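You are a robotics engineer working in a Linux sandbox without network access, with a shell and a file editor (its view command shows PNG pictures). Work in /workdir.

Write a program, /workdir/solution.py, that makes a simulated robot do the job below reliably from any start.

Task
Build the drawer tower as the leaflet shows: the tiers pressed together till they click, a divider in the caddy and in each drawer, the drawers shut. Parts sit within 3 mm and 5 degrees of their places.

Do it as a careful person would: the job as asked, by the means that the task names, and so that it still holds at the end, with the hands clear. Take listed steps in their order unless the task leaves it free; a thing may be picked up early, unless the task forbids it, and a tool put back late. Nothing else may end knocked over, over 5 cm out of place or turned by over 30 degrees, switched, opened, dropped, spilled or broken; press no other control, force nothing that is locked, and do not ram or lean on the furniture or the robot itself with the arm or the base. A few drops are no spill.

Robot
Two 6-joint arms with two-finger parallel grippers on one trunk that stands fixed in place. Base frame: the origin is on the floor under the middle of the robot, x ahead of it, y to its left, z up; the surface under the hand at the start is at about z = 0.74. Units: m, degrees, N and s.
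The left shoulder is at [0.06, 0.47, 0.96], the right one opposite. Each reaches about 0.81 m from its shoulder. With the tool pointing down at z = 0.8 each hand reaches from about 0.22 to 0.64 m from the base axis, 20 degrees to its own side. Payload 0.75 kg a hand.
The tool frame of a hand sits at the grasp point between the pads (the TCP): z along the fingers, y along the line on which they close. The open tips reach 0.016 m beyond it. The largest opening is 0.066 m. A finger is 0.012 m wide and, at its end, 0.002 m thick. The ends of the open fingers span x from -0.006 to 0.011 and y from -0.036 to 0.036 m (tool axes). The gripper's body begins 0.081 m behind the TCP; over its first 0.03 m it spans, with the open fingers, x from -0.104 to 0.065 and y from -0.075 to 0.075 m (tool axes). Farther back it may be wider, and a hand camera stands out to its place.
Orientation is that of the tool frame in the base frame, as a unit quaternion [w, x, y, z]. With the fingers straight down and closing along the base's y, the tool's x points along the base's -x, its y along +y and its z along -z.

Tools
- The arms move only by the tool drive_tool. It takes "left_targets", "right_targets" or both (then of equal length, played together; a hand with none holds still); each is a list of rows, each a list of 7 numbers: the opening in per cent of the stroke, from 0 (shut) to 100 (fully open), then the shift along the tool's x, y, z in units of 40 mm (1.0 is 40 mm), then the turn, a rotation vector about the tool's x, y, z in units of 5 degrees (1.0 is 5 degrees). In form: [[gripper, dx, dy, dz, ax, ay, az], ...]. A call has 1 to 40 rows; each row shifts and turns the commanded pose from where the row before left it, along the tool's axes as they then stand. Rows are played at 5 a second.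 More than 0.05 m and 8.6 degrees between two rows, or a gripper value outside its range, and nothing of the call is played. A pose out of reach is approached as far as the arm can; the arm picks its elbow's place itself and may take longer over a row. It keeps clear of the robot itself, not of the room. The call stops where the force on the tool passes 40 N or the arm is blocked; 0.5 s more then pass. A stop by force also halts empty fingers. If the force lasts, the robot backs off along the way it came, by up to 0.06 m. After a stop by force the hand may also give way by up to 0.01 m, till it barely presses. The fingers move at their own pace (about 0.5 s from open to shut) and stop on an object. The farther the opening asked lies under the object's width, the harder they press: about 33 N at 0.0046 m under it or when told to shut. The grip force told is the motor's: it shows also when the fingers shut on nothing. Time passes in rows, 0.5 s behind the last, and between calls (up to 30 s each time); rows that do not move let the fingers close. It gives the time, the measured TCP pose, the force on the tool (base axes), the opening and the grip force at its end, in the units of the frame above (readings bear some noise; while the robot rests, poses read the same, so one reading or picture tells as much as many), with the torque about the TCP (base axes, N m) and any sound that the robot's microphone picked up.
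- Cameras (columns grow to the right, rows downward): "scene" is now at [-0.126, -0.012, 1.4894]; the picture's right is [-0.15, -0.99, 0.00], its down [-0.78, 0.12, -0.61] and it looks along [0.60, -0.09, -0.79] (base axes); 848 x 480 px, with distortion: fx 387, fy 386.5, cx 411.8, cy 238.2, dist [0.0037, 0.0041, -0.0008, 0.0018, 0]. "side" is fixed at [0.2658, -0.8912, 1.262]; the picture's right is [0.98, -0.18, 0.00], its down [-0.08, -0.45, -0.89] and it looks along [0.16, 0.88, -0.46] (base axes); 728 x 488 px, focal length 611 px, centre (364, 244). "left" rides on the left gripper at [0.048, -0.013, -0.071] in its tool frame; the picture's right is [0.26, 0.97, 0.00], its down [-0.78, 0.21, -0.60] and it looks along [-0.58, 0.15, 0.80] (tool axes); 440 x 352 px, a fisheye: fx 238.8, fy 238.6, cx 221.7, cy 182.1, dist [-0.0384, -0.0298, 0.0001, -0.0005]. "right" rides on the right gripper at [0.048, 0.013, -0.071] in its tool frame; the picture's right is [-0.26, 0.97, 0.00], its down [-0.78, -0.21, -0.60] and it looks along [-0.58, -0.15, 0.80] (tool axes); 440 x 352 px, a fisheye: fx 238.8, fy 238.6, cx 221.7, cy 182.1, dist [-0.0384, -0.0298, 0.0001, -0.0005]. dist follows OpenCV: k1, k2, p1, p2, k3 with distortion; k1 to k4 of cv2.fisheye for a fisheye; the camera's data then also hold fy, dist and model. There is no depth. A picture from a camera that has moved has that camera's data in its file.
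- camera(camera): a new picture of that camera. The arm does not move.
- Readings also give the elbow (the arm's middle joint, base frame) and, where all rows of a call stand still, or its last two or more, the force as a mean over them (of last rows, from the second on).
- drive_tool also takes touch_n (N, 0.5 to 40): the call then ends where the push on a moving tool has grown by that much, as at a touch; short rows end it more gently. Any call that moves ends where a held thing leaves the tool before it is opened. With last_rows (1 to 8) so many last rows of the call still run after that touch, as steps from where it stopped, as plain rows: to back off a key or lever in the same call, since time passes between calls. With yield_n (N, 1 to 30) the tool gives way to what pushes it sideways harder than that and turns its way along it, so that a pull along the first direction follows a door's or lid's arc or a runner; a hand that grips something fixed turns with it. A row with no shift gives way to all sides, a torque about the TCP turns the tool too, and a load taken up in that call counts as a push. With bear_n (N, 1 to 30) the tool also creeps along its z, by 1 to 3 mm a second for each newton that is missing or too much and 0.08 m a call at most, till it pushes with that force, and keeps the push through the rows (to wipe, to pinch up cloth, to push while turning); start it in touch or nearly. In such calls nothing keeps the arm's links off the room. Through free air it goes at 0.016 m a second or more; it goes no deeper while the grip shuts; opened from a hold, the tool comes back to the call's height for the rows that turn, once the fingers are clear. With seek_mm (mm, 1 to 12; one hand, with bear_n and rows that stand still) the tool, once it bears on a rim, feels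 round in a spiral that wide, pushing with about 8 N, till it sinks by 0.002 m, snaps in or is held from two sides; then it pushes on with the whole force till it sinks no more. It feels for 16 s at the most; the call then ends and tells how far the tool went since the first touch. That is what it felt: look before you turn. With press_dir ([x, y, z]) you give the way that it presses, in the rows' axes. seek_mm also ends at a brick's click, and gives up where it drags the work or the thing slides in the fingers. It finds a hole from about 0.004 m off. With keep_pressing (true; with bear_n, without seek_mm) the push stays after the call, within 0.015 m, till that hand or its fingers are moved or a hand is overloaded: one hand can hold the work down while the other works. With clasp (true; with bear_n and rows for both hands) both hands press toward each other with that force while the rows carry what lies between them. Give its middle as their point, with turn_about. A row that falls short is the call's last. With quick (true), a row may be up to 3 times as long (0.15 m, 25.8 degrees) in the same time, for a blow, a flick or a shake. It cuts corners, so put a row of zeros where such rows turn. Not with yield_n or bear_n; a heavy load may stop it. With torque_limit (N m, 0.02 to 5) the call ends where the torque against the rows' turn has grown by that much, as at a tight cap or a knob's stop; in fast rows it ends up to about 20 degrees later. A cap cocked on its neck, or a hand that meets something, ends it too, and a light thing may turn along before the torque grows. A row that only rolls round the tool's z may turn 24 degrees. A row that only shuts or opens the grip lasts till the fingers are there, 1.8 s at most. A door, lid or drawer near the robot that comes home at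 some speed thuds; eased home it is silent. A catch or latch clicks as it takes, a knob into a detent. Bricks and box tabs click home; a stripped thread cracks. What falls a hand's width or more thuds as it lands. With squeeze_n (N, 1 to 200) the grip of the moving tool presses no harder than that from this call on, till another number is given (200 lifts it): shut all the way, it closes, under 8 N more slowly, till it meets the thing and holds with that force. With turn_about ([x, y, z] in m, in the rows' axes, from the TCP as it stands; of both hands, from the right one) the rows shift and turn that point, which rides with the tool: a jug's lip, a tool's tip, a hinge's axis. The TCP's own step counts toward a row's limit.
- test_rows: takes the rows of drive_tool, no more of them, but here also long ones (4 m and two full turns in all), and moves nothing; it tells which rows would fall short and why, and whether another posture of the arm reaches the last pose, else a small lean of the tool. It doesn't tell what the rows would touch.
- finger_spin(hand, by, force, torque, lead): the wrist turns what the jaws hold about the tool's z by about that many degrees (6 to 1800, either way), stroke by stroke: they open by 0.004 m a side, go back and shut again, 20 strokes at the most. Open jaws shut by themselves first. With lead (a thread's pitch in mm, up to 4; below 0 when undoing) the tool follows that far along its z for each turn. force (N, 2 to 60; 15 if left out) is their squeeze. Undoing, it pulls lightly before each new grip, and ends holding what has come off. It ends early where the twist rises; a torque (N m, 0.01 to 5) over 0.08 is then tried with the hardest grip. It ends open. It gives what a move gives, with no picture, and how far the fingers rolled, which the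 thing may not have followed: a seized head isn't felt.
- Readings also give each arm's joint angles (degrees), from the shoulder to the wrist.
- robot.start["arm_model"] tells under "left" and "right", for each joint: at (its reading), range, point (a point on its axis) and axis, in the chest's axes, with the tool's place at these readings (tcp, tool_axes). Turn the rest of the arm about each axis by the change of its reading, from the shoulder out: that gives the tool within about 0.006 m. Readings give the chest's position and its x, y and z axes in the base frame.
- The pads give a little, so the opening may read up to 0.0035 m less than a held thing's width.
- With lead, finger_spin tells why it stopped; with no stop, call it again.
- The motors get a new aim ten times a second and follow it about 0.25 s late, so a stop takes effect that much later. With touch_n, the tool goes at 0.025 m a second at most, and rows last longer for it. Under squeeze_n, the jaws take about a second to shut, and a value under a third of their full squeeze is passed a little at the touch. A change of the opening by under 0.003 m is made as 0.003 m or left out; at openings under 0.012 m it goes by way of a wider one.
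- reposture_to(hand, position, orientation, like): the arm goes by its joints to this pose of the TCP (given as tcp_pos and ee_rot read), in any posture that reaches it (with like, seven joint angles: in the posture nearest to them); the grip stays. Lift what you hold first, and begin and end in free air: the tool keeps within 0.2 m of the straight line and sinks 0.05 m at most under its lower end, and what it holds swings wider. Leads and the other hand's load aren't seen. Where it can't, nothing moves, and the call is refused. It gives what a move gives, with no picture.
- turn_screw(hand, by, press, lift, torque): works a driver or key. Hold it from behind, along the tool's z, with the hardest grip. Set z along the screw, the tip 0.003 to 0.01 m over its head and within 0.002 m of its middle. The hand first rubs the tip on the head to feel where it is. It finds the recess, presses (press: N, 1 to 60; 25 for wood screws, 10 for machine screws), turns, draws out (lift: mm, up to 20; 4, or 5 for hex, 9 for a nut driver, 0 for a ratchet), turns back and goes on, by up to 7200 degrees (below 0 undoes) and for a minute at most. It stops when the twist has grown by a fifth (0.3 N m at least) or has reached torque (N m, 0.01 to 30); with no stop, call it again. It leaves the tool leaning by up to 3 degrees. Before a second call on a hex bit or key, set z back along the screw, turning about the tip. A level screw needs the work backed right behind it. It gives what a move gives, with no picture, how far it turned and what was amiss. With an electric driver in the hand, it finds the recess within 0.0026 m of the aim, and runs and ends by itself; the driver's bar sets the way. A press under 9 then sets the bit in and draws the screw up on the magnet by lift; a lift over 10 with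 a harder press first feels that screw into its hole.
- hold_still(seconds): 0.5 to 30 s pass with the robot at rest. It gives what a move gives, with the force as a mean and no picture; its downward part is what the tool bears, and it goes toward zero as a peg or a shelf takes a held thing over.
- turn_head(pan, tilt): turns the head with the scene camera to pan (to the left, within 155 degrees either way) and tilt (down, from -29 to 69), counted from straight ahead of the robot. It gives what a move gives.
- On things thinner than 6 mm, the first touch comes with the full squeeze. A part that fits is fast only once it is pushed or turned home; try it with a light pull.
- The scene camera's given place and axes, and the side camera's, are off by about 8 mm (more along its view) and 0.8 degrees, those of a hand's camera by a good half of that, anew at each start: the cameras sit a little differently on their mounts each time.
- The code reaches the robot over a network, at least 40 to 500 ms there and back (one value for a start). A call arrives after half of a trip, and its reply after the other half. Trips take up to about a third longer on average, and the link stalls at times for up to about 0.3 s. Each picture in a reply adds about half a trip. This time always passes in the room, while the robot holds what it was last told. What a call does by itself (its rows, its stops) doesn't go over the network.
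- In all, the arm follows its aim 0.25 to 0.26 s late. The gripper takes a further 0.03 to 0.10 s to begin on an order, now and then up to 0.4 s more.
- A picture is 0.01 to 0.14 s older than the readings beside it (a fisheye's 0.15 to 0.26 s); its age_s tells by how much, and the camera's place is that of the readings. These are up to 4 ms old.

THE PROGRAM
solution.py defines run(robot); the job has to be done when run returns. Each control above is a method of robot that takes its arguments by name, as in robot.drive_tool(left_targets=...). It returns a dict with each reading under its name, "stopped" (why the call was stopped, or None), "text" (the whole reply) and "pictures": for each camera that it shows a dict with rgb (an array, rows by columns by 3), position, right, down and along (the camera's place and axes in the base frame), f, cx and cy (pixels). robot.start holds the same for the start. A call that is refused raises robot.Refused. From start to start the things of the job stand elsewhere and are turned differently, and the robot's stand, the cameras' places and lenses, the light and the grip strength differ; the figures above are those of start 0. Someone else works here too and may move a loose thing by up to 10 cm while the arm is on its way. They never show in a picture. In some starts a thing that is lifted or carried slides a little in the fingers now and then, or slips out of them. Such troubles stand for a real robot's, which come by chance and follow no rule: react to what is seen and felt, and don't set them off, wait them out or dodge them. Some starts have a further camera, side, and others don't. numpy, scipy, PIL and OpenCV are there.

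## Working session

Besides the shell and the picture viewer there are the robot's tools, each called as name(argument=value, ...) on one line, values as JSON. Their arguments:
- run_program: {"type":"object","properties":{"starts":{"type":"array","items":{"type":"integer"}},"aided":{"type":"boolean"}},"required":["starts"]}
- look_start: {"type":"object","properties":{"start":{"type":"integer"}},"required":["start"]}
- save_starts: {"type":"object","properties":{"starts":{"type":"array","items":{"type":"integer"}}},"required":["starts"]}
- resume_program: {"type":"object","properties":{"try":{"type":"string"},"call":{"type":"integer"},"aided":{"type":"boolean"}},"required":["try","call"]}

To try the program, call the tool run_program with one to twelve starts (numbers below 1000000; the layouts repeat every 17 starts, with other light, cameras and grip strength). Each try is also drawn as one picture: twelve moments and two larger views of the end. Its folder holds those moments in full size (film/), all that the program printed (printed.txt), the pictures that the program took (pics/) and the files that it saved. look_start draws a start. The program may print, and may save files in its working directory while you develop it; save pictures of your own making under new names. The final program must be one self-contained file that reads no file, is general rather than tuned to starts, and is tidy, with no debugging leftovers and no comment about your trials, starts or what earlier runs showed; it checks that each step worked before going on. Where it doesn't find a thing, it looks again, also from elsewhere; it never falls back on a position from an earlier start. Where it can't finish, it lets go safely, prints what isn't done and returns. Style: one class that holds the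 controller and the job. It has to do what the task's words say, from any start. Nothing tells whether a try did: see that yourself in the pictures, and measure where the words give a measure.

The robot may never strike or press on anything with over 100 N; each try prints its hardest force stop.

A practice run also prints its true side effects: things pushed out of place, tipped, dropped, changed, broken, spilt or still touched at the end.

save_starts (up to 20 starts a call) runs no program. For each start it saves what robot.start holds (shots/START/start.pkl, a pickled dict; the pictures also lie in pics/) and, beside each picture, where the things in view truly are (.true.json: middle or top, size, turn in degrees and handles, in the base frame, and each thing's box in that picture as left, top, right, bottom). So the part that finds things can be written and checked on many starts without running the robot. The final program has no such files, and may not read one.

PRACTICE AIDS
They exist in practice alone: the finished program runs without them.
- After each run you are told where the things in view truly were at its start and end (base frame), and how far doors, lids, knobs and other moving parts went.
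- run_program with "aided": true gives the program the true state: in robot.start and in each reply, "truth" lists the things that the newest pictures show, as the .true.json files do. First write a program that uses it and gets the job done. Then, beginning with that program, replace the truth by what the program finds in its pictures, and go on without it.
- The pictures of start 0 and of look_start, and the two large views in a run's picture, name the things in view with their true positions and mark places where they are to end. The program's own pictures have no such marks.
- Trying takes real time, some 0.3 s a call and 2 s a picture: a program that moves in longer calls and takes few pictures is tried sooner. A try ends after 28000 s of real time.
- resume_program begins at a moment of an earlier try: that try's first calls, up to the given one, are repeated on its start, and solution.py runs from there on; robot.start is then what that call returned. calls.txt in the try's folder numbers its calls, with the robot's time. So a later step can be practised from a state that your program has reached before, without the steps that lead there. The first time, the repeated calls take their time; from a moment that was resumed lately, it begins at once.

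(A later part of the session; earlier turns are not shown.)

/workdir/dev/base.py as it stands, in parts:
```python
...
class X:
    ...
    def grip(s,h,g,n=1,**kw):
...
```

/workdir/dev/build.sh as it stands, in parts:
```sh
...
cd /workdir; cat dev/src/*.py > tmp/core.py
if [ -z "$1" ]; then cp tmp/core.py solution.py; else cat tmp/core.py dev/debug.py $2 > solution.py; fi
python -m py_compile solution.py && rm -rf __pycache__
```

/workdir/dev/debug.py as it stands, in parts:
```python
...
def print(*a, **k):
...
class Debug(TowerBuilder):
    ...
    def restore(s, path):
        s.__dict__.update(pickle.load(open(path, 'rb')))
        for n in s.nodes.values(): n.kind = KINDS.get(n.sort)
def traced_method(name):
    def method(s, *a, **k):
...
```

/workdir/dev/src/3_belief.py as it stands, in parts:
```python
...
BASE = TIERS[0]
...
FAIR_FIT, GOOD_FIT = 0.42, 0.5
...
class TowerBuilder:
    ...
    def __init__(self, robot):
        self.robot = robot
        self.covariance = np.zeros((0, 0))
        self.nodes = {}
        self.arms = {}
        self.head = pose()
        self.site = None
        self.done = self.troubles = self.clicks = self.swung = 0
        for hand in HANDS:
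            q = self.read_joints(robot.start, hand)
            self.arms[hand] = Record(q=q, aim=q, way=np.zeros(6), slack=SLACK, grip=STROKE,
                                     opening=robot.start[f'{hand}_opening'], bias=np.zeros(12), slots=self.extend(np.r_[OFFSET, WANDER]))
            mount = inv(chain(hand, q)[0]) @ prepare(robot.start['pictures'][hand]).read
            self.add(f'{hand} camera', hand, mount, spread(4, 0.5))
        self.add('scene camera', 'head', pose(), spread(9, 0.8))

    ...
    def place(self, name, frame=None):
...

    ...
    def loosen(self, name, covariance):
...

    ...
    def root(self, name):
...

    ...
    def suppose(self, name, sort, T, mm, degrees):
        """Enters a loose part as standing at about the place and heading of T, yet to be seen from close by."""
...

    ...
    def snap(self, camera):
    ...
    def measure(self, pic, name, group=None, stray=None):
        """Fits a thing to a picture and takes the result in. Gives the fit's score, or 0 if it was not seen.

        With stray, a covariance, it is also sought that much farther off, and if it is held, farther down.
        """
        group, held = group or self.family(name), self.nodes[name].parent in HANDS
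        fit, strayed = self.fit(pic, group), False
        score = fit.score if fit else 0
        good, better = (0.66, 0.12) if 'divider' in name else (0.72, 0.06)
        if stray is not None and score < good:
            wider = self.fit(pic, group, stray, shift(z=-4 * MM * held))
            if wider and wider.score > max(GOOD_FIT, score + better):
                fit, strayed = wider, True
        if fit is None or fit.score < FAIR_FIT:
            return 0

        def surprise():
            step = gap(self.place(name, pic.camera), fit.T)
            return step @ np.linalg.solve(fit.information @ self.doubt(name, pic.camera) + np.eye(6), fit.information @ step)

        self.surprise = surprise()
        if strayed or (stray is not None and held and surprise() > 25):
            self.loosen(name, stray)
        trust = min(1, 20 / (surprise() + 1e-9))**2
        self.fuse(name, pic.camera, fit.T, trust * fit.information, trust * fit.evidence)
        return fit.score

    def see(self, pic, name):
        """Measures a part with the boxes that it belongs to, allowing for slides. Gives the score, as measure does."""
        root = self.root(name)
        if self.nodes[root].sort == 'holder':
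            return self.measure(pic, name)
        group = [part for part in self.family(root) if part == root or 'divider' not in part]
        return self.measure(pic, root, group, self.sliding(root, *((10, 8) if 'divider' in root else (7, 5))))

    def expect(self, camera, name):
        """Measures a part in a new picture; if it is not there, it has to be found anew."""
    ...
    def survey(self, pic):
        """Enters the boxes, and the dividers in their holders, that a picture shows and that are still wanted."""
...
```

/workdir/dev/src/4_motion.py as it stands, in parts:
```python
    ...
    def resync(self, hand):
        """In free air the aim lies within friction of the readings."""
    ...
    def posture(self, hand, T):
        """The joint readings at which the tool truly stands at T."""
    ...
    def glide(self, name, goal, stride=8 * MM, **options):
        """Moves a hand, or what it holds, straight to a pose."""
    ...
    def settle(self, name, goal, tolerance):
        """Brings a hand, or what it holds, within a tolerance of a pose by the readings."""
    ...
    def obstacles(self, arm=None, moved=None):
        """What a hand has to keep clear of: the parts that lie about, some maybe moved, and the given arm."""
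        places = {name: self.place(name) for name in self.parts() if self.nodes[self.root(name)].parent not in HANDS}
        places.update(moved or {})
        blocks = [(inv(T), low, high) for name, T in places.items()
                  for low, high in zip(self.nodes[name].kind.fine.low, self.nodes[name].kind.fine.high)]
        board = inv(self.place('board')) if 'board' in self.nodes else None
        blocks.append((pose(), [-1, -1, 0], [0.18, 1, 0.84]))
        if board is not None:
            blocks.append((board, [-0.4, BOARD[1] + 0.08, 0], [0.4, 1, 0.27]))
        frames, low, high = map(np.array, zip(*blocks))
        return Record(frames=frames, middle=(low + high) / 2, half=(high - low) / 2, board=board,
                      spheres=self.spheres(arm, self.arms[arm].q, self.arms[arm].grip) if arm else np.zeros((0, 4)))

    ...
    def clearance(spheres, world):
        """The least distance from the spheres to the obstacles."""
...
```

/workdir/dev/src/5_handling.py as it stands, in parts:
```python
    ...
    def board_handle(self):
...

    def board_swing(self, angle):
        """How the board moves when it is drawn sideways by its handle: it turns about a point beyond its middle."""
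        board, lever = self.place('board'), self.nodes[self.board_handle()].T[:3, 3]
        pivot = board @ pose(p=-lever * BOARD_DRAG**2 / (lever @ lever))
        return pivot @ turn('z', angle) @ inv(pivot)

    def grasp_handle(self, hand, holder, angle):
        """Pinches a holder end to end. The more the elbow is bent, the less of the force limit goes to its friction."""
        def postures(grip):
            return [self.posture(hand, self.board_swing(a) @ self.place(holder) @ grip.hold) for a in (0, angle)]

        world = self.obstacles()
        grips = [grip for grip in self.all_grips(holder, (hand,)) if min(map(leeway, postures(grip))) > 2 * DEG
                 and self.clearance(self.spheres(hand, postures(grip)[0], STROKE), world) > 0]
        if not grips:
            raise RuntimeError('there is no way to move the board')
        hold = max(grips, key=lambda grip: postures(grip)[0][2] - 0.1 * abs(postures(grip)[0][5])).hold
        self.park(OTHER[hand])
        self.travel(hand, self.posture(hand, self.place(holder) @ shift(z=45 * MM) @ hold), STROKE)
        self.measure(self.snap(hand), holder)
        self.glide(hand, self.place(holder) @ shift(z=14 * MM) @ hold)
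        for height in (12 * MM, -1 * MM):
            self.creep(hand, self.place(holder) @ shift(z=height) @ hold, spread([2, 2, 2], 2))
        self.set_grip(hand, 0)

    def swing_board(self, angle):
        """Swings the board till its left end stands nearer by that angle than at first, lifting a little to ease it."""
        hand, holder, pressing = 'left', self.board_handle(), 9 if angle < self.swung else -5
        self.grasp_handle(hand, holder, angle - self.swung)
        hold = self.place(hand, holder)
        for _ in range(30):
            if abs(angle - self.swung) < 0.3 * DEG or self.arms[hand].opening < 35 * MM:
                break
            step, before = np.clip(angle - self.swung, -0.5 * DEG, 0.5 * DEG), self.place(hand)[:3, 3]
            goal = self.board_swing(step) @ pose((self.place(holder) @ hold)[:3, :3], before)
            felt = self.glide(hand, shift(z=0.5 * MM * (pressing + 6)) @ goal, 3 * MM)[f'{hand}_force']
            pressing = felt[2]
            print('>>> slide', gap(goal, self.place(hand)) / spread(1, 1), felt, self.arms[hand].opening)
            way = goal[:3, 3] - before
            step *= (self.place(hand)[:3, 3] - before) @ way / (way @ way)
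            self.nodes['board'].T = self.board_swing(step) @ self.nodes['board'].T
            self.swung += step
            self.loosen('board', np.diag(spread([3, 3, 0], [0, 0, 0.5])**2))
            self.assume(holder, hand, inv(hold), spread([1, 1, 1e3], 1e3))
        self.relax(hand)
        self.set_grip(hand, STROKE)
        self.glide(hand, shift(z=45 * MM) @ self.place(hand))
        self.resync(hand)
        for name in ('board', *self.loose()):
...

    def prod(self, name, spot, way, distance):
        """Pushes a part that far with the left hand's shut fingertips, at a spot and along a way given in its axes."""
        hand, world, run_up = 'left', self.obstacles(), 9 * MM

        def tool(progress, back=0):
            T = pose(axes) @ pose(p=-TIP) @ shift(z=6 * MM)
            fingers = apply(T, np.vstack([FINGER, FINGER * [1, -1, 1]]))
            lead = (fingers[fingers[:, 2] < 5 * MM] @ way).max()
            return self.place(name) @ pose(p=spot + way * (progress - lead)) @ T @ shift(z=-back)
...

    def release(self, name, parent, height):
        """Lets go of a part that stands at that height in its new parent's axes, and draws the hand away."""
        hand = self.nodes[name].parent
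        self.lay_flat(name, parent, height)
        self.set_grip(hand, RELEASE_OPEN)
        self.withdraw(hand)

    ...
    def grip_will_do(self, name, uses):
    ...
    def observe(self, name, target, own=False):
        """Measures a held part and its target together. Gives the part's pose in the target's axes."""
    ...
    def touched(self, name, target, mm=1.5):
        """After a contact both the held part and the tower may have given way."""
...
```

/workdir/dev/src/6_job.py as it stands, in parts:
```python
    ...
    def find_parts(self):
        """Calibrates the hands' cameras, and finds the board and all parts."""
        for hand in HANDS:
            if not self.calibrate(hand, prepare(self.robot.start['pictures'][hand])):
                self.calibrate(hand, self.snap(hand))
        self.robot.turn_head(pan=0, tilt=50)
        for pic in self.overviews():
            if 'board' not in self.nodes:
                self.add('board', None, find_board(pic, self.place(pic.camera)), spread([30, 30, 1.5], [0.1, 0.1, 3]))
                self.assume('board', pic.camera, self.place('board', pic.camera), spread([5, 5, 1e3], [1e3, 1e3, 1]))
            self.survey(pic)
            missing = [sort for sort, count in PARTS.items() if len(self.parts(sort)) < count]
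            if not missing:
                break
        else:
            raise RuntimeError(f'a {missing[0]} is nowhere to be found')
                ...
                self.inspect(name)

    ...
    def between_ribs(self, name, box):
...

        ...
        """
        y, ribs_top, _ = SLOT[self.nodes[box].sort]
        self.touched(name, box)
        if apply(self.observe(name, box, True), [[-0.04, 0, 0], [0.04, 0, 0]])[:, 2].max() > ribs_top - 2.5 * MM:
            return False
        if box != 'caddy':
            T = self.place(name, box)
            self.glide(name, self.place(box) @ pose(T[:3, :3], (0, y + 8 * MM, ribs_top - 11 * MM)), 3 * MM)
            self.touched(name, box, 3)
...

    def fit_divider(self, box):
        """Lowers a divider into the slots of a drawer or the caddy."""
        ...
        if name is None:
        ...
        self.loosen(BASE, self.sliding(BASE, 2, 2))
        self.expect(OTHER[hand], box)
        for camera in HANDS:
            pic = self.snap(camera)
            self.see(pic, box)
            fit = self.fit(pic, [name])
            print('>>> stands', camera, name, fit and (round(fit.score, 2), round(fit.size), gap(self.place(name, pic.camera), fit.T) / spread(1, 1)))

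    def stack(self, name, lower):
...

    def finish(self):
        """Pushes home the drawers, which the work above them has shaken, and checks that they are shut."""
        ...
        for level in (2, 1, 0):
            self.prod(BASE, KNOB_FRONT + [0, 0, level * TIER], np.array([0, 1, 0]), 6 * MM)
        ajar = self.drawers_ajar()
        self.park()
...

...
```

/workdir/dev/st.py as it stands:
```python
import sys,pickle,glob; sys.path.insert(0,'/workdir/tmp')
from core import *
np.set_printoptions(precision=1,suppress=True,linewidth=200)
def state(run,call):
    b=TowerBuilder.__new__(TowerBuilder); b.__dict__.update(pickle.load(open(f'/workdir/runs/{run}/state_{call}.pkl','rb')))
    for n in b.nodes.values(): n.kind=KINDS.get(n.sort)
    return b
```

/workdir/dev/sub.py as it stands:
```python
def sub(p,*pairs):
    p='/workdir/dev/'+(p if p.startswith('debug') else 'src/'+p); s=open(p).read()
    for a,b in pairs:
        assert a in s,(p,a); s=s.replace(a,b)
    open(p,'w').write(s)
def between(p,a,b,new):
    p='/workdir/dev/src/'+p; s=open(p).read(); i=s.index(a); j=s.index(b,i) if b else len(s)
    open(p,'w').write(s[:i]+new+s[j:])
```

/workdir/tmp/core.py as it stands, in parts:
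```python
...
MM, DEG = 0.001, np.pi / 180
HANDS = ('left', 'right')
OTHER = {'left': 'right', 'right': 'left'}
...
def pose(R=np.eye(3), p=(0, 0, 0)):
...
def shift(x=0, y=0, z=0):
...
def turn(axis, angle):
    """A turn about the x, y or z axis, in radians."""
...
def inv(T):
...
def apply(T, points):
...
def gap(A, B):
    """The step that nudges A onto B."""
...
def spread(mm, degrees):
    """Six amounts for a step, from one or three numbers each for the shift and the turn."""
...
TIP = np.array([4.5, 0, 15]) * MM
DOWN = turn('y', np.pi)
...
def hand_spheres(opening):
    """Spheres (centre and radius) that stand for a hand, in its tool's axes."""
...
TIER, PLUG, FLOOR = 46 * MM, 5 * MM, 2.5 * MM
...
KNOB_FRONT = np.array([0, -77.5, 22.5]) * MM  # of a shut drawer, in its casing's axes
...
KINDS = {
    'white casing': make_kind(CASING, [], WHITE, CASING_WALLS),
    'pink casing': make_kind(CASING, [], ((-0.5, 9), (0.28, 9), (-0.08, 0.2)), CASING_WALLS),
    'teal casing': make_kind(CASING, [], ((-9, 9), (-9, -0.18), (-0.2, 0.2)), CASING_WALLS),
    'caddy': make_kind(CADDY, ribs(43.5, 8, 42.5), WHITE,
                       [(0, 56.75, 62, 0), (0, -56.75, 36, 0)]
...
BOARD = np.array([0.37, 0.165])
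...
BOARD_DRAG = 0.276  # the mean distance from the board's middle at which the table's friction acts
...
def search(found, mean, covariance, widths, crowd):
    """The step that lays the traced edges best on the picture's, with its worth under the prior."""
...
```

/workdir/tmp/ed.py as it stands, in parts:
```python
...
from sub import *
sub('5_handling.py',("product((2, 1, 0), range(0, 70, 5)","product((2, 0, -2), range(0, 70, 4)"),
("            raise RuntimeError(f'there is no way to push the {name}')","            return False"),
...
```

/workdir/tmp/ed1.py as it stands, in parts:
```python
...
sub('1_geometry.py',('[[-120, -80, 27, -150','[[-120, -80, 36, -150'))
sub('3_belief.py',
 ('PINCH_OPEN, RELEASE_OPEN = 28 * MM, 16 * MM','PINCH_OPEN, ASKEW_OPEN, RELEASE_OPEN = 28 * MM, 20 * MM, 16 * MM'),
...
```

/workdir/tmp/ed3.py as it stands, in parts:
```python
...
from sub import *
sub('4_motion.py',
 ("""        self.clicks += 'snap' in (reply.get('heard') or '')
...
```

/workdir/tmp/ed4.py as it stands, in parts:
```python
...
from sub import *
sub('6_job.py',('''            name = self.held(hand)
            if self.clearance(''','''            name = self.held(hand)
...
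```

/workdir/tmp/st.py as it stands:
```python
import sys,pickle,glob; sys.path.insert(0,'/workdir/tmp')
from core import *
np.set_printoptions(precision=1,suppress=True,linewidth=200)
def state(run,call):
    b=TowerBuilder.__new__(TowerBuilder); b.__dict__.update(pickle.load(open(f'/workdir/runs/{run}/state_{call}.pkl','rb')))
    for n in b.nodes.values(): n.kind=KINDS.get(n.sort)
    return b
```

```bash
cd /workdir; cat > tmp/e.py <<'EOF'
import sys; sys.path.insert(0,'dev')
from sub import *
between('5_handling.py','    def board_swing','    def grasp_handle','''    def board_swing(self, angle):
        """How the board moves, in its own axes, when it is drawn by its handle: about a point beyond its middle."""
        lever = self.nodes[self.board_handle()].T[:3, 3]
        pivot = pose(p=-lever * BOARD_DRAG**2 / (lever @ lever))
        return pivot @ turn('z', angle) @ inv(pivot)

    def after_swing(self, name, angle):
        return self.place('board') @ self.board_swing(angle) @ self.place(name, 'board') if angle else self.place(name)

''')
sub('5_handling.py',("self.board_swing(a) @ self.place(holder) @ grip.hold","self.after_swing(holder, a) @ grip.hold"),
 ("""            goal = self.board_swing(step) @ pose((self.place(holder) @ hold)[:3, :3], before)
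            felt = self.glide(hand, shift(z=0.5 * MM * (pressing + 6)) @ goal, 3 * MM)[f'{hand}_force']
""","""            goal = self.after_swing(holder, step)
            way = (goal - self.place(holder))[:3, 3]
            goal = pose((goal @ hold)[:3, :3], before + way + [0, 0, 0.3 * MM * (pressing + 6)])
            felt = self.glide(hand, goal, 3 * MM)[f'{hand}_force']
"""),("            way = goal[:3, 3] - before\n",""),("9 if angle < self.swung else -5","14 if angle < self.swung else -5"),
 ("self.nodes['board'].T = self.board_swing(step) @ self.nodes['board'].T","self.nodes['board'].T = self.place('board') @ self.board_swing(step)"),
 ("        self.measure(self.snap(hand), holder)\n        self.glide","        self.expect(hand, holder)\n        self.glide"),
 ("        self.measure(self.snap(hand), holder)\n        self.review","        self.see(self.snap(hand), holder)\n        self.review"))
between('5_handling.py','    def prod(','    def release','')
sub('3_belief.py',("            self.loosen(name, stray)\n","            self.loosen(self.root(name), stray)\n"),
 ("            return self.measure(pic, name)\n        group","            return self.measure(pic, name, stray=np.diag(spread([14, 4, 0], [0, 0, 3])**2))\n        group"),
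 ("        self.site = None\n","        self.site = self.backdrop = None\n"))
sub('4_motion.py',("        if board is not None:\n            blocks.append((board, [-0.4, BOARD[1] + 0.08, 0], [0.4, 1, 0.27]))","        if board is not None:\n            blocks.append((inv(self.backdrop), [-0.4, 0, 0], [0.4, 1, 0.27]))"))
sub('6_job.py',("            self.survey(pic)\n","                self.backdrop = self.place('board') @ shift(y=BOARD[1] + 0.11)  # the leaflet stands beyond it\n            self.survey(pic)\n"),
 ("""        self.expect(OTHER[hand], box)
        for camera in HANDS:
            pic = self.snap(camera)
            self.see(pic, box)
            fit = self.fit(pic, [name])
            print('>>> stands', camera, name, fit and (round(fit.score, 2), round(fit.size), gap(self.place(name, pic.camera), fit.T) / spread(1, 1)))
""","""        if not any(self.stands(self.snap(camera), name) for camera in (OTHER[hand], hand)):
            self.suppose(name, sort, self.place(name), 15, 12)
            raise RuntimeError(f'the {name} does not stand in the {box}')
"""),
 ("    def fit_divider(self, box):",'''    def stands(self, pic, name):
        """Tells whether a picture shows a divider on its seat."""
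        self.see(pic, BASE)
        fit = self.fit(pic, [name])
        return fit and fit.score > GOOD_FIT and gap(self.place(name, pic.camera), fit.T)[2] < 3 * MM

    def fit_divider(self, box):'''),
 ("""            self.touched(name, box)
            self.observe(name, box, True)
        else:
            raise RuntimeError(f'the {name} does not go into its slots')""","""            self.touched(name, box)
            self.observe(name, box, True)
            if not self.grip_will_do(name, uses[:1]):
                raise RuntimeError(f'the {name} has slid in the fingers')
        else:
            raise RuntimeError(f'the {name} does not go into its slots')"""),("grip_will_do(name, uses[:1])","grip_will_do(name, [self.place(box) @ seat])"),
 ("            self.prod(BASE, KNOB_FRONT + [0, 0, level * TIER], np.array([0, 1, 0]), 6 * MM)\n","            self.push_knob(level)\n"),
 ("    def finish(self):",'''    def push_knob(self, level):
        """Pushes a drawer's knob with the left hand's shut fingertips, leaning back from the knobs above it."""
        hand, world = 'left', self.obstacles()

        def tool(lean, mm, up=0):
            spot = KNOB_FRONT + [0, mm * MM, level * TIER + (up - 4) * MM]
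            T = lean @ pose(p=-TIP)
            return self.place(BASE) @ pose(p=spot) @ shift(y=-apply(T, hand_spheres(0)[:8, :3])[:, 1].max()) @ T

        def fits(lean):
            postures = [self.posture(hand, tool(lean, *where)) for where in ((-30, 15), (4, 0))]
            spheres = self.spheres(hand, postures[1], 0)
            return min(map(leeway, postures)) > 2 * DEG and self.clearance(spheres[spheres[:, 3] > 0], world) > 8 * MM

        leans = [turn('x', back * DEG) @ turn('y', side * DEG) @ turn('z', roll * DEG) @ DOWN
                 for back, side, roll in itertools.product((35, 45, 55), range(-30, 31, 15), range(0, 360, 90))]
        leans.sort(key=lambda lean: 3 * lean[2, 2] + 0.3 * np.linalg.norm(self.posture(hand, tool(lean, 0)) - self.arms[hand].q))
        lean = next(filter(fits, leans), None)
        if lean is not None:
            self.travel(hand, self.posture(hand, tool(lean, -30, 15)), 0)
            self.glide(hand, tool(lean, -14, 3))
            self.settle(hand, tool(lean, -9), spread(2, 1.5))
            for mm in (0, 6, -12, -30):
                self.glide(hand, tool(lean, mm), 4 * MM)
            self.resync(hand)
            self.nodes[BASE].T = self.nodes[BASE].T @ shift(y=4 * MM)
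            self.loosen(BASE, np.diag(spread([0.5, 4, 0.1], [0.1, 0.1, 2])**2))

    def finish(self):'''))
sub('debug.py',("'prod', ","'push_knob', "))
EOF
python tmp/e.py; dev/build.sh dbg; python - <<'EOF'
import sys,re; sys.path.insert(0,'/workdir/dev')
from st import *
import os
for r in sorted(glob.glob('/workdir/runs/042*')):
    m=re.search(r'== finish \[\]: call (\d+)',open(r+'/dbg.txt').read())
    if not m: continue
    b=state(os.path.basename(r),m[1]); out=[]
    def travel(h,q,g): b.arms[h].q=q; out.append((q/DEG).round().astype(int).tolist()); out.append((b.place(h,BASE)[:3,2]*100).round().astype(int).tolist())
    b.travel=travel; b.glide=b.settle=lambda *a,**k:None
    for l in (2,1,0): b.push_knob(l)
    print(r[-3:],m[1],*out)
EOF
```

```text
Traceback (most recent call last):
  File "<stdin>", line 10, in <module>
  File "/workdir/tmp/core.py", line 1836, in push_knob
    hand, world = 'left', self.obstacles()
                          ~~~~~~~~~~~~~~^^
  File "/workdir/tmp/core.py", line 1084, in obstacles
    blocks.append((inv(self.backdrop), [-0.4, 0, 0], [0.4, 1, 0.27]))
                       ^^^^^^^^^^^^^
AttributeError: 'TowerBuilder' object has no attribute 'backdrop'
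```

```bash
cd /workdir; sed -i "s/^    return b$/    if not hasattr(b,'backdrop'): b.backdrop=b.place('board')@shift(y=0.3)\n    return b/" dev/st.py; python - <<'EOF'
import sys; sys.path.insert(0,'/workdir/dev')
from sub import *
sub('debug.py',("        for n in s.nodes.values(): n.kind = KINDS.get(n.sort)\n","        for n in s.nodes.values(): n.kind = KINDS.get(n.sort); n.T = pose(Rotation.from_matrix(n.T[:3, :3]).as_matrix(), n.T[:3, 3])\n        if not hasattr(s, 'backdrop'): s.backdrop = s.place('board') @ shift(y=0.3)\n"))
EOF
cat > tmp/knob.py <<'EOF'
import sys,re; sys.path.insert(0,'/workdir/dev')
from st import *
import os
for r in sorted(glob.glob('/workdir/runs/042*')):
    m=re.search(r'== finish \[\]: call (\d+)',open(r+'/dbg.txt').read())
    if not m: continue
    b=state(os.path.basename(r),m[1]); out=[]
    def travel(h,q,g): b.arms[h].q=q; out.append((q/DEG).round().astype(int).tolist()[2:]); out.append((b.place(h,BASE)[:2,2]*100).round().astype(int).tolist())
    b.travel=travel; b.glide=b.settle=lambda *a,**k:None
    for l in (2,1,0): b.push_knob(l)
    print(r[-3:],m[1],*out)
EOF
python tmp/knob.py; grep -h '== return_board' runs/042_start{104,113,114}/dbg.txt
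```

```text
102 647 [112, -45, 38, -11] [0, 57] [113, -53, 32, -1] [0, 57] [106, -68, 50, 22] [26, 68]
103 736 [115, -45, 33, -8] [0, 57] [116, -54, 27, 3] [0, 57] [109, -70, 46, 27] [26, 68]
105 645 [108, -43, 38, -15] [0, 57] [109, -50, 33, -7] [0, 57] [102, -66, 50, 16] [26, 68]
106 704 [102, -44, 45, -5] [0, 57] [103, -49, 40, 2] [0, 57] [107, -75, 39, 31] [0, 71]
112 646 [103, -42, 38, -17] [0, 57] [105, -48, 32, -9] [0, 57] [110, -83, 31, 29] [0, 71]
114 843 [107, -43, 35, -16] [-1, 57] [109, -51, 30, -7] [-2, 57] [109, -61, 25, 4] [-2, 57]
115 593 [111, -41, 38, -8] [0, 57] [113, -48, 33, 1] [0, 57] [105, -63, 50, 23] [26, 68]
116 802 [110, -48, 40, -10] [0, 57] [112, -55, 34, -1] [0, 57] [104, -68, 52, 20] [26, 68]
117 664 [100, -37, 40, -15] [0, 57] [101, -43, 35, -8] [0, 57] [106, -77, 33, 28] [0, 71]
118 634 [118, -45, 34, -12] [0, 57] [120, -55, 29, -1] [0, 57] [114, -71, 46, 25] [26, 68]
== return_board []: call 643 t 1133.3
== return_board []: call 667 t 1235.6
== return_board []: call 685 t 1349.3
```

```bash
cd /workdir && wc -l dev/src/*.py && cat dev/resume.sh dev/build.sh && cat dev/src/6_job.py
```

```text
   258 dev/src/1_geometry.py
   291 dev/src/2_vision.py
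   388 dev/src/3_belief.py
   261 dev/src/4_motion.py
   337 dev/src/5_handling.py
   421 dev/src/6_job.py
  1956 total
#!/bin/bash
# resume.sh RUN CALL [extra python line]  -> debug build that restores that checkpoint
cd /workdir; echo "RESUME = '$(ls -d /workdir/runs/$1* | head -1)/state_$2.pkl'" > tmp/exp.py; echo -e "$3" >> tmp/exp.py; dev/build.sh dbg tmp/exp.py
#!/bin/bash
# build.sh            -> clean solution ; build.sh dbg [experiment.py] -> with debug layer
cd /workdir; cat dev/src/*.py > tmp/core.py
if [ -z "$1" ]; then cp tmp/core.py solution.py; else cat tmp/core.py dev/debug.py $2 > solution.py; fi
python -m py_compile solution.py && rm -rf __pycache__

    # ------------------------------------------------------------ the leaflet's steps

    def find_parts(self):
        """Calibrates the hands' cameras, and finds the board and all parts."""
        for hand in HANDS:
            if not self.calibrate(hand, prepare(self.robot.start['pictures'][hand])):
                self.calibrate(hand, self.snap(hand))
        self.robot.turn_head(pan=0, tilt=50)
        for pic in self.overviews():
            if 'board' not in self.nodes:
                self.add('board', None, find_board(pic, self.place(pic.camera)), spread([30, 30, 1.5], [0.1, 0.1, 3]))
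                self.assume('board', pic.camera, self.place('board', pic.camera), spread([5, 5, 1e3], [1e3, 1e3, 1]))
                self.backdrop = self.place('board') @ shift(y=BOARD[1] + 0.11)  # the leaflet stands beyond it
            self.survey(pic)
            missing = [sort for sort, count in PARTS.items() if len(self.parts(sort)) < count]
            if not missing:
                break
        else:
            raise RuntimeError(f'a {missing[0]} is nowhere to be found')
        for name in sorted(self.loose(), key=lambda name: -abs(self.centre(name)[1])):
            if not self.nodes[name].sure or self.nodes[name].lead < CLEAR_LEAD:
                self.inspect(name)

    def blockers(self, site, prints):
        """The things on the tower's site and in the drawers' lane, but for one drawer that can be the first in."""
        on_site, in_lane = ([name for name, points in prints.items() if self.within(points, site, *zone)]
                            for zone in (SITE, LANE))
        spare = [name for name in in_lane if self.nodes[name].sort == 'drawer' and name not in on_site][:1]
        return [name for name in dict.fromkeys(on_site + in_lane) if name not in spare]

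    def choose_site(self):
        """A place for the tower that both arms reach well, its front to the left, with little to clear away."""
        prints = self.footprints(set(self.parts()) - {BASE})
        sites = []
        for x, y, a in itertools.product(np.arange(0.27, 0.47, 0.015), np.arange(-0.12, 0.121, 0.015), range(150, 211, 10)):
            T = self.level(x, y, a * DEG, PLUG)
            if self.on_board(T, 0.075):
                blockers = self.blockers(T, prints)
                if all(self.nodes[self.root(name)].sort != 'holder' for name in blockers):
                    reach = sum((max(0, np.linalg.norm((x, y) - SHOULDER[hand][:2]) - 0.53) / 0.04)**2 for hand in HANDS)
                    sites.append((len(blockers) + reach + ((a - 180) / 25)**2, T))
        if not sites:
            raise RuntimeError('there is no place for the tower')
        return min(sites, key=lambda site: site[0])[1]

    def clear(self, names, *zones):
        """Moves boxes off the site and these zones, each to where the hand that needs it later can take it."""
        for name in names:
            hand, use = ('left', shift(0, -OUT, FLOOR)) if 'drawer' in name else ('right', shift(z=2 * TIER))
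            self.relocate(name, self.grips_for(name, [self.site @ use], (hand,)), zones)

    def clear_site(self):
        for name in filter(None, map(self.held, HANDS)):
            self.set_down(name)
        self.clear(self.blockers(self.site, self.footprints(set(self.loose()) - {BASE})), (self.site, LANE))

    def found_tower(self):
        """Stands the lowest casing where both arms can work on it."""
        if self.site is None:
            self.site = self.choose_site()
            self.add('home', 'board', inv(self.place('board')) @ self.site, spread(0.1, 0.1))
        self.clear_site()
        self.fetch(BASE, [self.site])
        self.put(BASE, self.site)

    def drawer_in(self, casing):
        return self.held(casing, 'drawer') or self.held(casing, 'shut drawer')

    def add_drawer(self, casing):
        if not self.drawer_in(casing):
            self.fit_drawer(casing)
        self.shut(casing)

    def add_divider(self, tier):
        box = self.drawer_in(tier) or tier
        if not self.held(box):
            self.fit_divider(box)
        if box != tier:
            self.shut(tier)

    def add_tier(self, name, lower):
        if not self.clicked(name):
            self.stack(name, lower)
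        if not self.clicked(name):
            self.press(name)
        self.assume(name, lower, shift(z=TIER), spread([0.3, 0.3, 1e3], [1e3, 1e3, 0.2]))
        self.add(name, lower, shift(z=TIER), spread(0.3, 0.2), name)
        self.loosen(BASE, self.sliding(BASE, 3, 2))

    def clicked(self, name):
        """Tells whether all joints of the tower up to this tier have been heard to click."""
        return self.clicks >= TIERS.index(name)

    def fit_drawer(self, casing):
        """Slides a drawer into a casing, most of the way."""
        name = self.held('left', 'drawer')
        if name is None:
            self.clear_site()
            prints = self.footprints(self.loose('drawer'))
            name = min(prints, key=lambda n: (not self.within(prints[n], self.site, *LANE),
                                              np.linalg.norm(self.centre(n) - self.site[:3, 3])))
        entry, deep = shift(0, -OUT, FLOOR + 5 * MM), shift(0, -AJAR, FLOOR + 0.5 * MM)
        self.fetch(name, [self.place(casing) @ T for T in (entry, deep)], ('left',))
        tolerance = spread([0.7, 2, 1.1], [0.7, 0.8, 0.5])
        poses = [shift(0, -6 * MM, 20 * MM) @ entry, entry, shift(y=32 * MM) @ entry]
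        self.bring(name, casing, poses, ((0, -0.06, 0.025), -90, 55, 0.165))
        for x, z in ((0, 0), (0, 2), (1.2, 0), (-1.2, 0)):
            start = shift(x * MM, 0, z * MM) @ entry
            self.align(name, casing, shift(0, -4 * MM, 4 * MM) @ start, spread([1, 2, 1.5], 1))
            self.align(name, casing, start, tolerance)
            self.creep(name, self.place(casing) @ shift(y=14 * MM) @ start, tolerance, 5 * MM)
            self.glide(name, self.place(casing) @ shift(x * MM, 32 * MM, -6.5 * MM) @ entry, 3 * MM)
            self.touched(name, casing)
            if self.observe(name, casing)[1, 3] > 21 * MM - OUT:
                break
            self.glide(name, self.place(casing) @ shift(0, -6 * MM, 6 * MM) @ entry, 5 * MM)
            self.touched(name, casing)
            self.observe(name, casing)
        else:
            raise RuntimeError(f'the {name} does not go into the {casing}')
        self.spectate(name, casing, [poses[-1], deep, shift(z=50 * MM) @ deep], ((0, -0.02, 0.025), -90, 45, 0.2))
        for T in (shift(y=-48 * MM) @ deep, deep):
            self.glide(name, self.place(casing) @ T, 4 * MM)
            self.touched(name, casing)
            if self.observe(name, casing)[1, 3] < T[1, 3] - 15 * MM:
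                raise RuntimeError(f'the {name} sticks in the {casing}')
        self.release(name, casing, FLOOR)

    def shut(self, casing):
        """Shuts a drawer by pinching its front to the casing's crossbar; a tower that has strayed is drawn back by it."""
        name = self.drawer_in(casing)
        choices = [Record(hand=hand, hold=shift(x * MM, -57.8 * MM, 29 * MM) @ turn('z', flip * DEG) @ turn('y', lean * DEG)
                          @ DOWN @ pose(p=-TIP), cost=(lean / 30)**2 + (hand == 'right'))
                   for hand, x, flip, lean in itertools.product(HANDS, (-19, 19), (0, 180), (0, -15, 15, -30, 30))]
        reached = [(c.cost + 0.3 * np.linalg.norm(q - self.arms[c.hand].q), c) for c in choices
                   for q in [self.posture(c.hand, self.place(casing) @ c.hold)] if leeway(q) > 5 * DEG]
        if not reached:
            raise RuntimeError(f'the front of the {name} is out of reach')
        choice = min(reached, key=lambda pair: pair[0])[1]
        hand, ajar = choice.hand, np.clip(self.place(name, casing)[1, 3], -40 * MM, 0)
        over = self.place(casing) @ shift(y=ajar / 2) @ choice.hold
        self.park(OTHER[hand])
        self.travel(hand, self.posture(hand, over @ shift(z=-40 * MM)), min(STROKE, 32 * MM - ajar))
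        self.glide(hand, over)
        self.glide(hand, self.place(casing) @ choice.hold, 3 * MM, grip=26 * MM)
        self.settle(hand, self.place(casing) @ choice.hold, spread([3, 1, 2.5], [2, 2, 1]))
        opening = self.set_grip(hand, 0, 5)
        strayed = gap(pose(), self.place('home', BASE)) * [1, 1, 0, 0, 0, 1]
        if 2 * MM < opening < 7 * MM and (abs(strayed) > spread(22, 10)).any():
            self.glide(hand, nudge(self.place(BASE), strayed) @ self.place(hand, BASE), 3 * MM)
            self.nodes[BASE].T = nudge(self.nodes[BASE].T, strayed)
            self.loosen(BASE, self.sliding(BASE, 4, 3))
        self.set_grip(hand, RELEASE_OPEN + 4 * MM)
        self.withdraw(hand)
        self.loosen(BASE, self.sliding(BASE, 1.5, 1.5))
        if opening > 7 * MM:
            raise RuntimeError(f'the {name} does not shut')
        self.add(name, casing, shift(0, -1 * MM, FLOOR), spread(0.2, 0.15), 'shut drawer')

    def swing_needed(self, name, ease):
        """How far the board has to be swung for a divider to be pinched with so many degrees of leeway."""
        grips, T = self.all_grips(name), self.place(name)
        for angle in np.arange(0, 12, 0.5) * DEG:
            moved = self.board_swing(angle) @ T if angle else T
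            if any(leeway(self.posture(grip.hand, moved @ grip.hold)) > ease * DEG for grip in grips):
                break
        return angle

    def take_divider(self, name, box, ways):
        """Takes a divider so that it can go one of these ways into a box, having drawn the board nearer if need be."""
        if self.swing_needed(name, 2):
            self.swing_board(self.swung + max(self.swing_needed(part, 6) for part in self.loose(self.nodes[name].sort)))
        self.pick(name, [grip for way in ways for grip in self.grips_for(name, [self.place(box) @ T for T in way])])

    def return_board(self):
        if abs(self.swung) > 2.2 * DEG:
            self.swing_board(0)

    def between_ribs(self, name, box):
        """Tells whether both ends of a held divider are in their slots.

        One that is behind a drawer's ribs may have drawn the drawer out, but unlike one between them it can go backward.
        """
        y, ribs_top, _ = SLOT[self.nodes[box].sort]
        self.touched(name, box)
        if apply(self.observe(name, box, True), [[-0.04, 0, 0], [0.04, 0, 0]])[:, 2].max() > ribs_top - 2.5 * MM:
            return False
        if box != 'caddy':
            T = self.place(name, box)
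            self.glide(name, self.place(box) @ pose(T[:3, :3], (0, y + 8 * MM, ribs_top - 11 * MM)), 3 * MM)
            self.touched(name, box, 3)
            self.observe(name, box, True)
        return abs(self.place(name, box)[1, 3] - y - 0.5 * MM) < 4 * MM

    def stands(self, pic, name):
        """Tells whether a picture shows a divider on its seat."""
        self.see(pic, BASE)
        fit = self.fit(pic, [name])
        return fit and fit.score > GOOD_FIT and gap(self.place(name, pic.camera), fit.T)[2] < 3 * MM

    def fit_divider(self, box):
        """Lowers a divider into the slots of a drawer or the caddy."""
        sort = 'yellow divider' if box == 'caddy' else 'purple divider'
        y, ribs_top, rim = SLOT[self.nodes[box].sort]
        ways = [[shift(0, y, z) @ turn('z', flip) for z in (rim + 18 * MM, ribs_top + 5 * MM, FLOOR)] for flip in (0, np.pi)]
        name = self.held('left', sort) or self.held('right', sort)
        if name is None:
            name = min(self.loose(sort), key=lambda name: self.centre(name)[0])
            self.take_divider(name, box, ways)
        hand = self.nodes[name].parent

        def handiness(way):
            q = self.posture(hand, self.place(box) @ way[-1] @ self.place(hand, name))
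            return min(leeway(q), 10 * DEG) - 0.02 * abs(q[5])

        poses = max(ways, key=handiness)
        _, hover, seat = poses
        uses = [self.place(box) @ T for T in poses]
        if not self.grip_will_do(name, uses):
            self.regrip(name, uses)
        self.bring(name, box, poses, ((0, y, ribs_top), -90 if hand == 'left' else 90, 50, 0.165), True)
        tolerance = spread([0.7, 0.7, 1.5], [1.5, 1, 0.6])
        ahead = MM if hand == 'left' else -MM
        for aside, along in ((0, 0), (0, 0), (1, -1), (-1, 1), (1, 1), (-1, -1)):
            start = shift(aside * MM, (along - 2.5) * ahead) @ hover
            self.align(name, box, shift(z=rim - ribs_top) @ start, 1.5 * tolerance, True)
            self.align(name, box, start, tolerance, True)
            self.creep(name, self.place(box) @ shift(z=-2.5 * MM) @ start, tolerance)
            for depth in (9.5, 14):
                self.glide(name, self.place(box) @ shift(0, 4.5 * ahead, -depth * MM) @ start, 2 * MM)
            if self.between_ribs(name, box):
                break
            self.glide(name, shift(z=rim - ribs_top + 22 * MM) @ self.place(name))
            self.touched(name, box)
            self.observe(name, box, True)
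            if not self.grip_will_do(name, [self.place(box) @ seat]):
                raise RuntimeError(f'the {name} has slid in the fingers')
        else:
            raise RuntimeError(f'the {name} does not go into its slots')
        self.lower(name, self.place(box) @ shift(z=-2 * MM) @ seat)
        self.release(name, box, FLOOR)
        self.add(name, box, seat, spread(0.2, 0.15), sort)
        self.loosen(BASE, self.sliding(BASE, 2, 2))
        if not any(self.stands(self.snap(camera), name) for camera in (OTHER[hand], hand)):
            self.suppose(name, sort, self.place(name), 15, 12)
            raise RuntimeError(f'the {name} does not stand in the {box}')

    def stack(self, name, lower):
        """Sets a casing or the caddy on the tier below: a back corner of its plug dips in and slides into its corner."""
        def hung(inside, up, roll=1.8, pitch=2):
            tilt = PLUG_CORNER @ turn('y', roll * DEG) @ turn('x', -pitch * DEG) @ inv(PLUG_CORNER)
            return shift(-0.75 * inside * MM, (1 - inside) * MM, TIER + up * MM) @ tilt

        poses, tolerance = [hung(5.5, 38), hung(5.5, 18), shift(z=TIER)], spread([0.8, 1, 1.5], [0.8, 0.6, 0.6])
        self.fetch(name, [self.place(lower) @ T for T in poses[1:]], ('right',))
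        self.bring(name, lower, poses, ((0, 0, TIER + 30 * MM), 90, 50, 0.19))
        self.align(name, lower, hung(5.5, 25), 1.5 * tolerance)
        self.align(name, lower, poses[1], tolerance)
        self.creep(name, self.place(lower) @ hung(5.5, 6), tolerance)
        for way in ((5.5, 0.5), (-2.5, 0), (-2, -1, 0, 1)):
            self.glide(name, self.place(lower) @ hung(*way), 2 * MM)
        self.release(name, lower, TIER + 1 * MM)
        self.add(name, lower, shift(z=TIER + 1 * MM), spread([1, 1, 2], [2, 2, 1]), name)
        self.loosen(BASE, self.sliding(BASE, 4, 2))
        self.attach(name, 'board')
        seen = self.measure(self.snap('left'), name, stray=self.sliding(name, 6, 5))
        if not seen or (abs(gap(poses[-1], self.place(name, lower))) > spread([5, 5, 5], [2, 2, 4])).any():
            raise RuntimeError(f'the {name} sits on the rim of the {lower}')

    def press(self, name):
        """Presses on the middle of a tier's floor with shut fingers till it clicks."""
        T, hand = self.place(name), 'right'
        arm, away = self.arms[hand], np.arctan2(*(T[:2, 3] - SHOULDER[hand][:2])[::-1])
        spot = pose(p=apply(T, [0, -0.012 * (name == 'caddy'), FLOOR])) @ turn('z', away)
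        for lean in (0, 10, 20, 30):
            tool = spot @ turn('y', -lean * DEG) @ DOWN @ pose(p=-TIP)
            if self.posture(hand, tool)[2] > 58 * DEG:
                break
        self.park(OTHER[hand])
        self.travel(hand, self.posture(hand, shift(z=80 * MM) @ tool), 0)
        self.glide(hand, shift(z=15 * MM) @ tool)
        self.creep(hand, shift(z=4 * MM) @ tool, spread([2, 2, 2.1], 3))
        felt = self.glide(hand, tool, 3 * MM)[f'{hand}_force']
        _, places, axes = chain(hand, arm.q)
        per_newton = np.cross(axes, apply(tool, TIP) - places) @ [0, 0, -1] / STIFFNESS
        asked = 0
        while not self.clicked(name) and np.linalg.norm(felt) < 34 and asked < 45:
            more = np.clip((34 - np.linalg.norm(felt)) / 3, 1.5, 5)
            felt = self.drive(hand, [arm.q + per_newton * more] * 2)[f'{hand}_force']
            asked += more
        print('>>> press', asked, felt, gap(tool, self.place(hand)) / spread(1, 1))
        self.drive(hand, [arm.q - per_newton * asked * k / 6 for k in range(1, 7)])
        self.glide(hand, shift(z=80 * MM) @ self.place(hand))
        self.resync(hand)
        if not self.clicked(name):
            raise RuntimeError(f'the {name} does not click')

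    def push_knob(self, level):
        """Pushes a drawer's knob with the left hand's shut fingertips, leaning back from the knobs above it."""
        hand, world = 'left', self.obstacles()

        def tool(lean, mm, up=0):
            spot = KNOB_FRONT + [0, mm * MM, level * TIER + (up - 4) * MM]
            T = lean @ pose(p=-TIP)
            return self.place(BASE) @ pose(p=spot) @ shift(y=-apply(T, hand_spheres(0)[:8, :3])[:, 1].max()) @ T

        def fits(lean):
            postures = [self.posture(hand, tool(lean, *where)) for where in ((-30, 15), (4, 0))]
            spheres = self.spheres(hand, postures[1], 0)
            return min(map(leeway, postures)) > 2 * DEG and self.clearance(spheres[spheres[:, 3] > 0], world) > 8 * MM

        leans = [turn('x', back * DEG) @ turn('y', side * DEG) @ turn('z', roll * DEG) @ DOWN
                 for back, side, roll in itertools.product((35, 45, 55), range(-30, 31, 15), range(0, 360, 90))]
        leans.sort(key=lambda lean: 3 * lean[2, 2] + 0.3 * np.linalg.norm(self.posture(hand, tool(lean, 0)) - self.arms[hand].q))
        lean = next(filter(fits, leans), None)
        if lean is not None:
            self.travel(hand, self.posture(hand, tool(lean, -30, 15)), 0)
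            self.glide(hand, tool(lean, -14, 3))
            self.settle(hand, tool(lean, -9), spread(2, 1.5))
            for mm in (0, 6, -12, -30):
                self.glide(hand, tool(lean, mm), 4 * MM)
            self.resync(hand)
            self.nodes[BASE].T = self.nodes[BASE].T @ shift(y=4 * MM)
            self.loosen(BASE, np.diag(spread([0.5, 4, 0.1], [0.1, 0.1, 2])**2))

    def finish(self):
        """Pushes home the drawers, which the work above them has shaken, and checks that they are shut."""
        if not self.clicked(TIERS[-1]):
            self.press(TIERS[-1])
        self.drawers_ajar()
        for level in (2, 1, 0):
            self.push_knob(level)
        ajar = self.drawers_ajar()
        self.park()
        if ajar:
            raise RuntimeError(f'the {ajar[0]} is not shut')

    def drawers_ajar(self):
        """Looks at the tower's front from the side. Gives the drawers that stand out."""
        T, drawers = self.place(BASE), self.parts('shut drawer')
        if not self.watch('left', apply(T, [0, -0.04, 1.5 * TIER]), heading(T) + 140 * DEG, 35 * DEG, 0.19):
            raise RuntimeError('the left camera finds no place to look from')
        pic = self.snap('left')
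        self.see(pic, BASE)
        out = {}
        for name in drawers:
            fit = self.fit(pic, [name], np.diag(spread([0, 4, 0], 0)**2))
            out[name] = -gap(self.place(name, pic.camera), fit.T)[1] if fit else 0
        print('>>> ajar', out)
        return [name for name in drawers if out[name] > 3 * MM]

    def get_clear(self):
        """Takes both hands out of any contact, and looks at what they hold."""
        for hand, arm in self.arms.items():
            self.resync(hand)
            name = self.held(hand)
            if name in TIERS[1:] and self.clicked(name):
                self.release(name, TIERS[TIERS.index(name) - 1], TIER)
                continue
            if not self.in_free_air(hand):
                if name is None:
                    self.set_grip(hand, arm.grip or min(STROKE, arm.opening + RELEASE_OPEN))
                    self.withdraw(hand)
                    continue
                x, y, _ = self.place(name, BASE)[:3, 3]
                if self.nodes[name].sort == 'drawer' and abs(x) < 20 * MM and -OUT - 8 * MM < y < 0:
                    self.glide(name, self.place(name) @ shift(y=-OUT - 8 * MM - y), 5 * MM)
                self.glide(hand, shift(z=60 * MM) @ self.place(hand))
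            if name:
                self.loosen(name, self.sliding(name, 5, 8))
                if 'divider' in name:
                    self.see(self.snap(hand), name)

    def attempt(self, step, *arguments):
        """Does a step, after a trouble anew from how things then stand. Gives whether it is done."""
        for again in range(TRIES):
            try:
                if again:
                    self.get_clear()
                if self.done:
                    self.review()
                if self.done > 1:
                    self.site = self.place(BASE)
                step(*arguments)
                return True
            except (RuntimeError, self.robot.Refused) as trouble:
                print(f'Trouble: {trouble}.')
                self.troubles += 1
                if self.site is not None and self.nodes[BASE].parent == 'board':
                    self.nodes[BASE].sure = False
        return False

    def let_go(self):
        """Sets down whatever the hands hold, and takes them away."""
        for _ in range(3):
            try:
                self.get_clear()
                for name in filter(None, map(self.held, HANDS)):
                    self.set_down(name)
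                return self.park()
            except (RuntimeError, self.robot.Refused) as trouble:
                print(f'Trouble: {trouble}.')

    def build(self):
        steps = [('finding the parts', self.find_parts), ('setting up the white casing', self.found_tower)]
        for lower, upper in zip(TIERS, TIERS[1:]):
            steps += [(f'the drawer in the {lower}', self.add_drawer, lower),
                      (f'the divider in the {lower}', self.add_divider, lower),
                      (f'the {upper} on the {lower}', self.add_tier, upper, lower)]
        steps += [('the divider in the caddy', self.add_divider, TIERS[-1]), ('putting the board back', self.return_board),
                  ('shutting the drawers', self.finish)]
        while self.done < len(steps) and self.attempt(*steps[self.done][1:]):
            self.done += 1
        if self.done < len(steps):
            self.let_go()
            print('Not done: ' + ', '.join(step[0] for step in steps[self.done:]) + '.')


def run(robot):
    TowerBuilder(robot).build()
```

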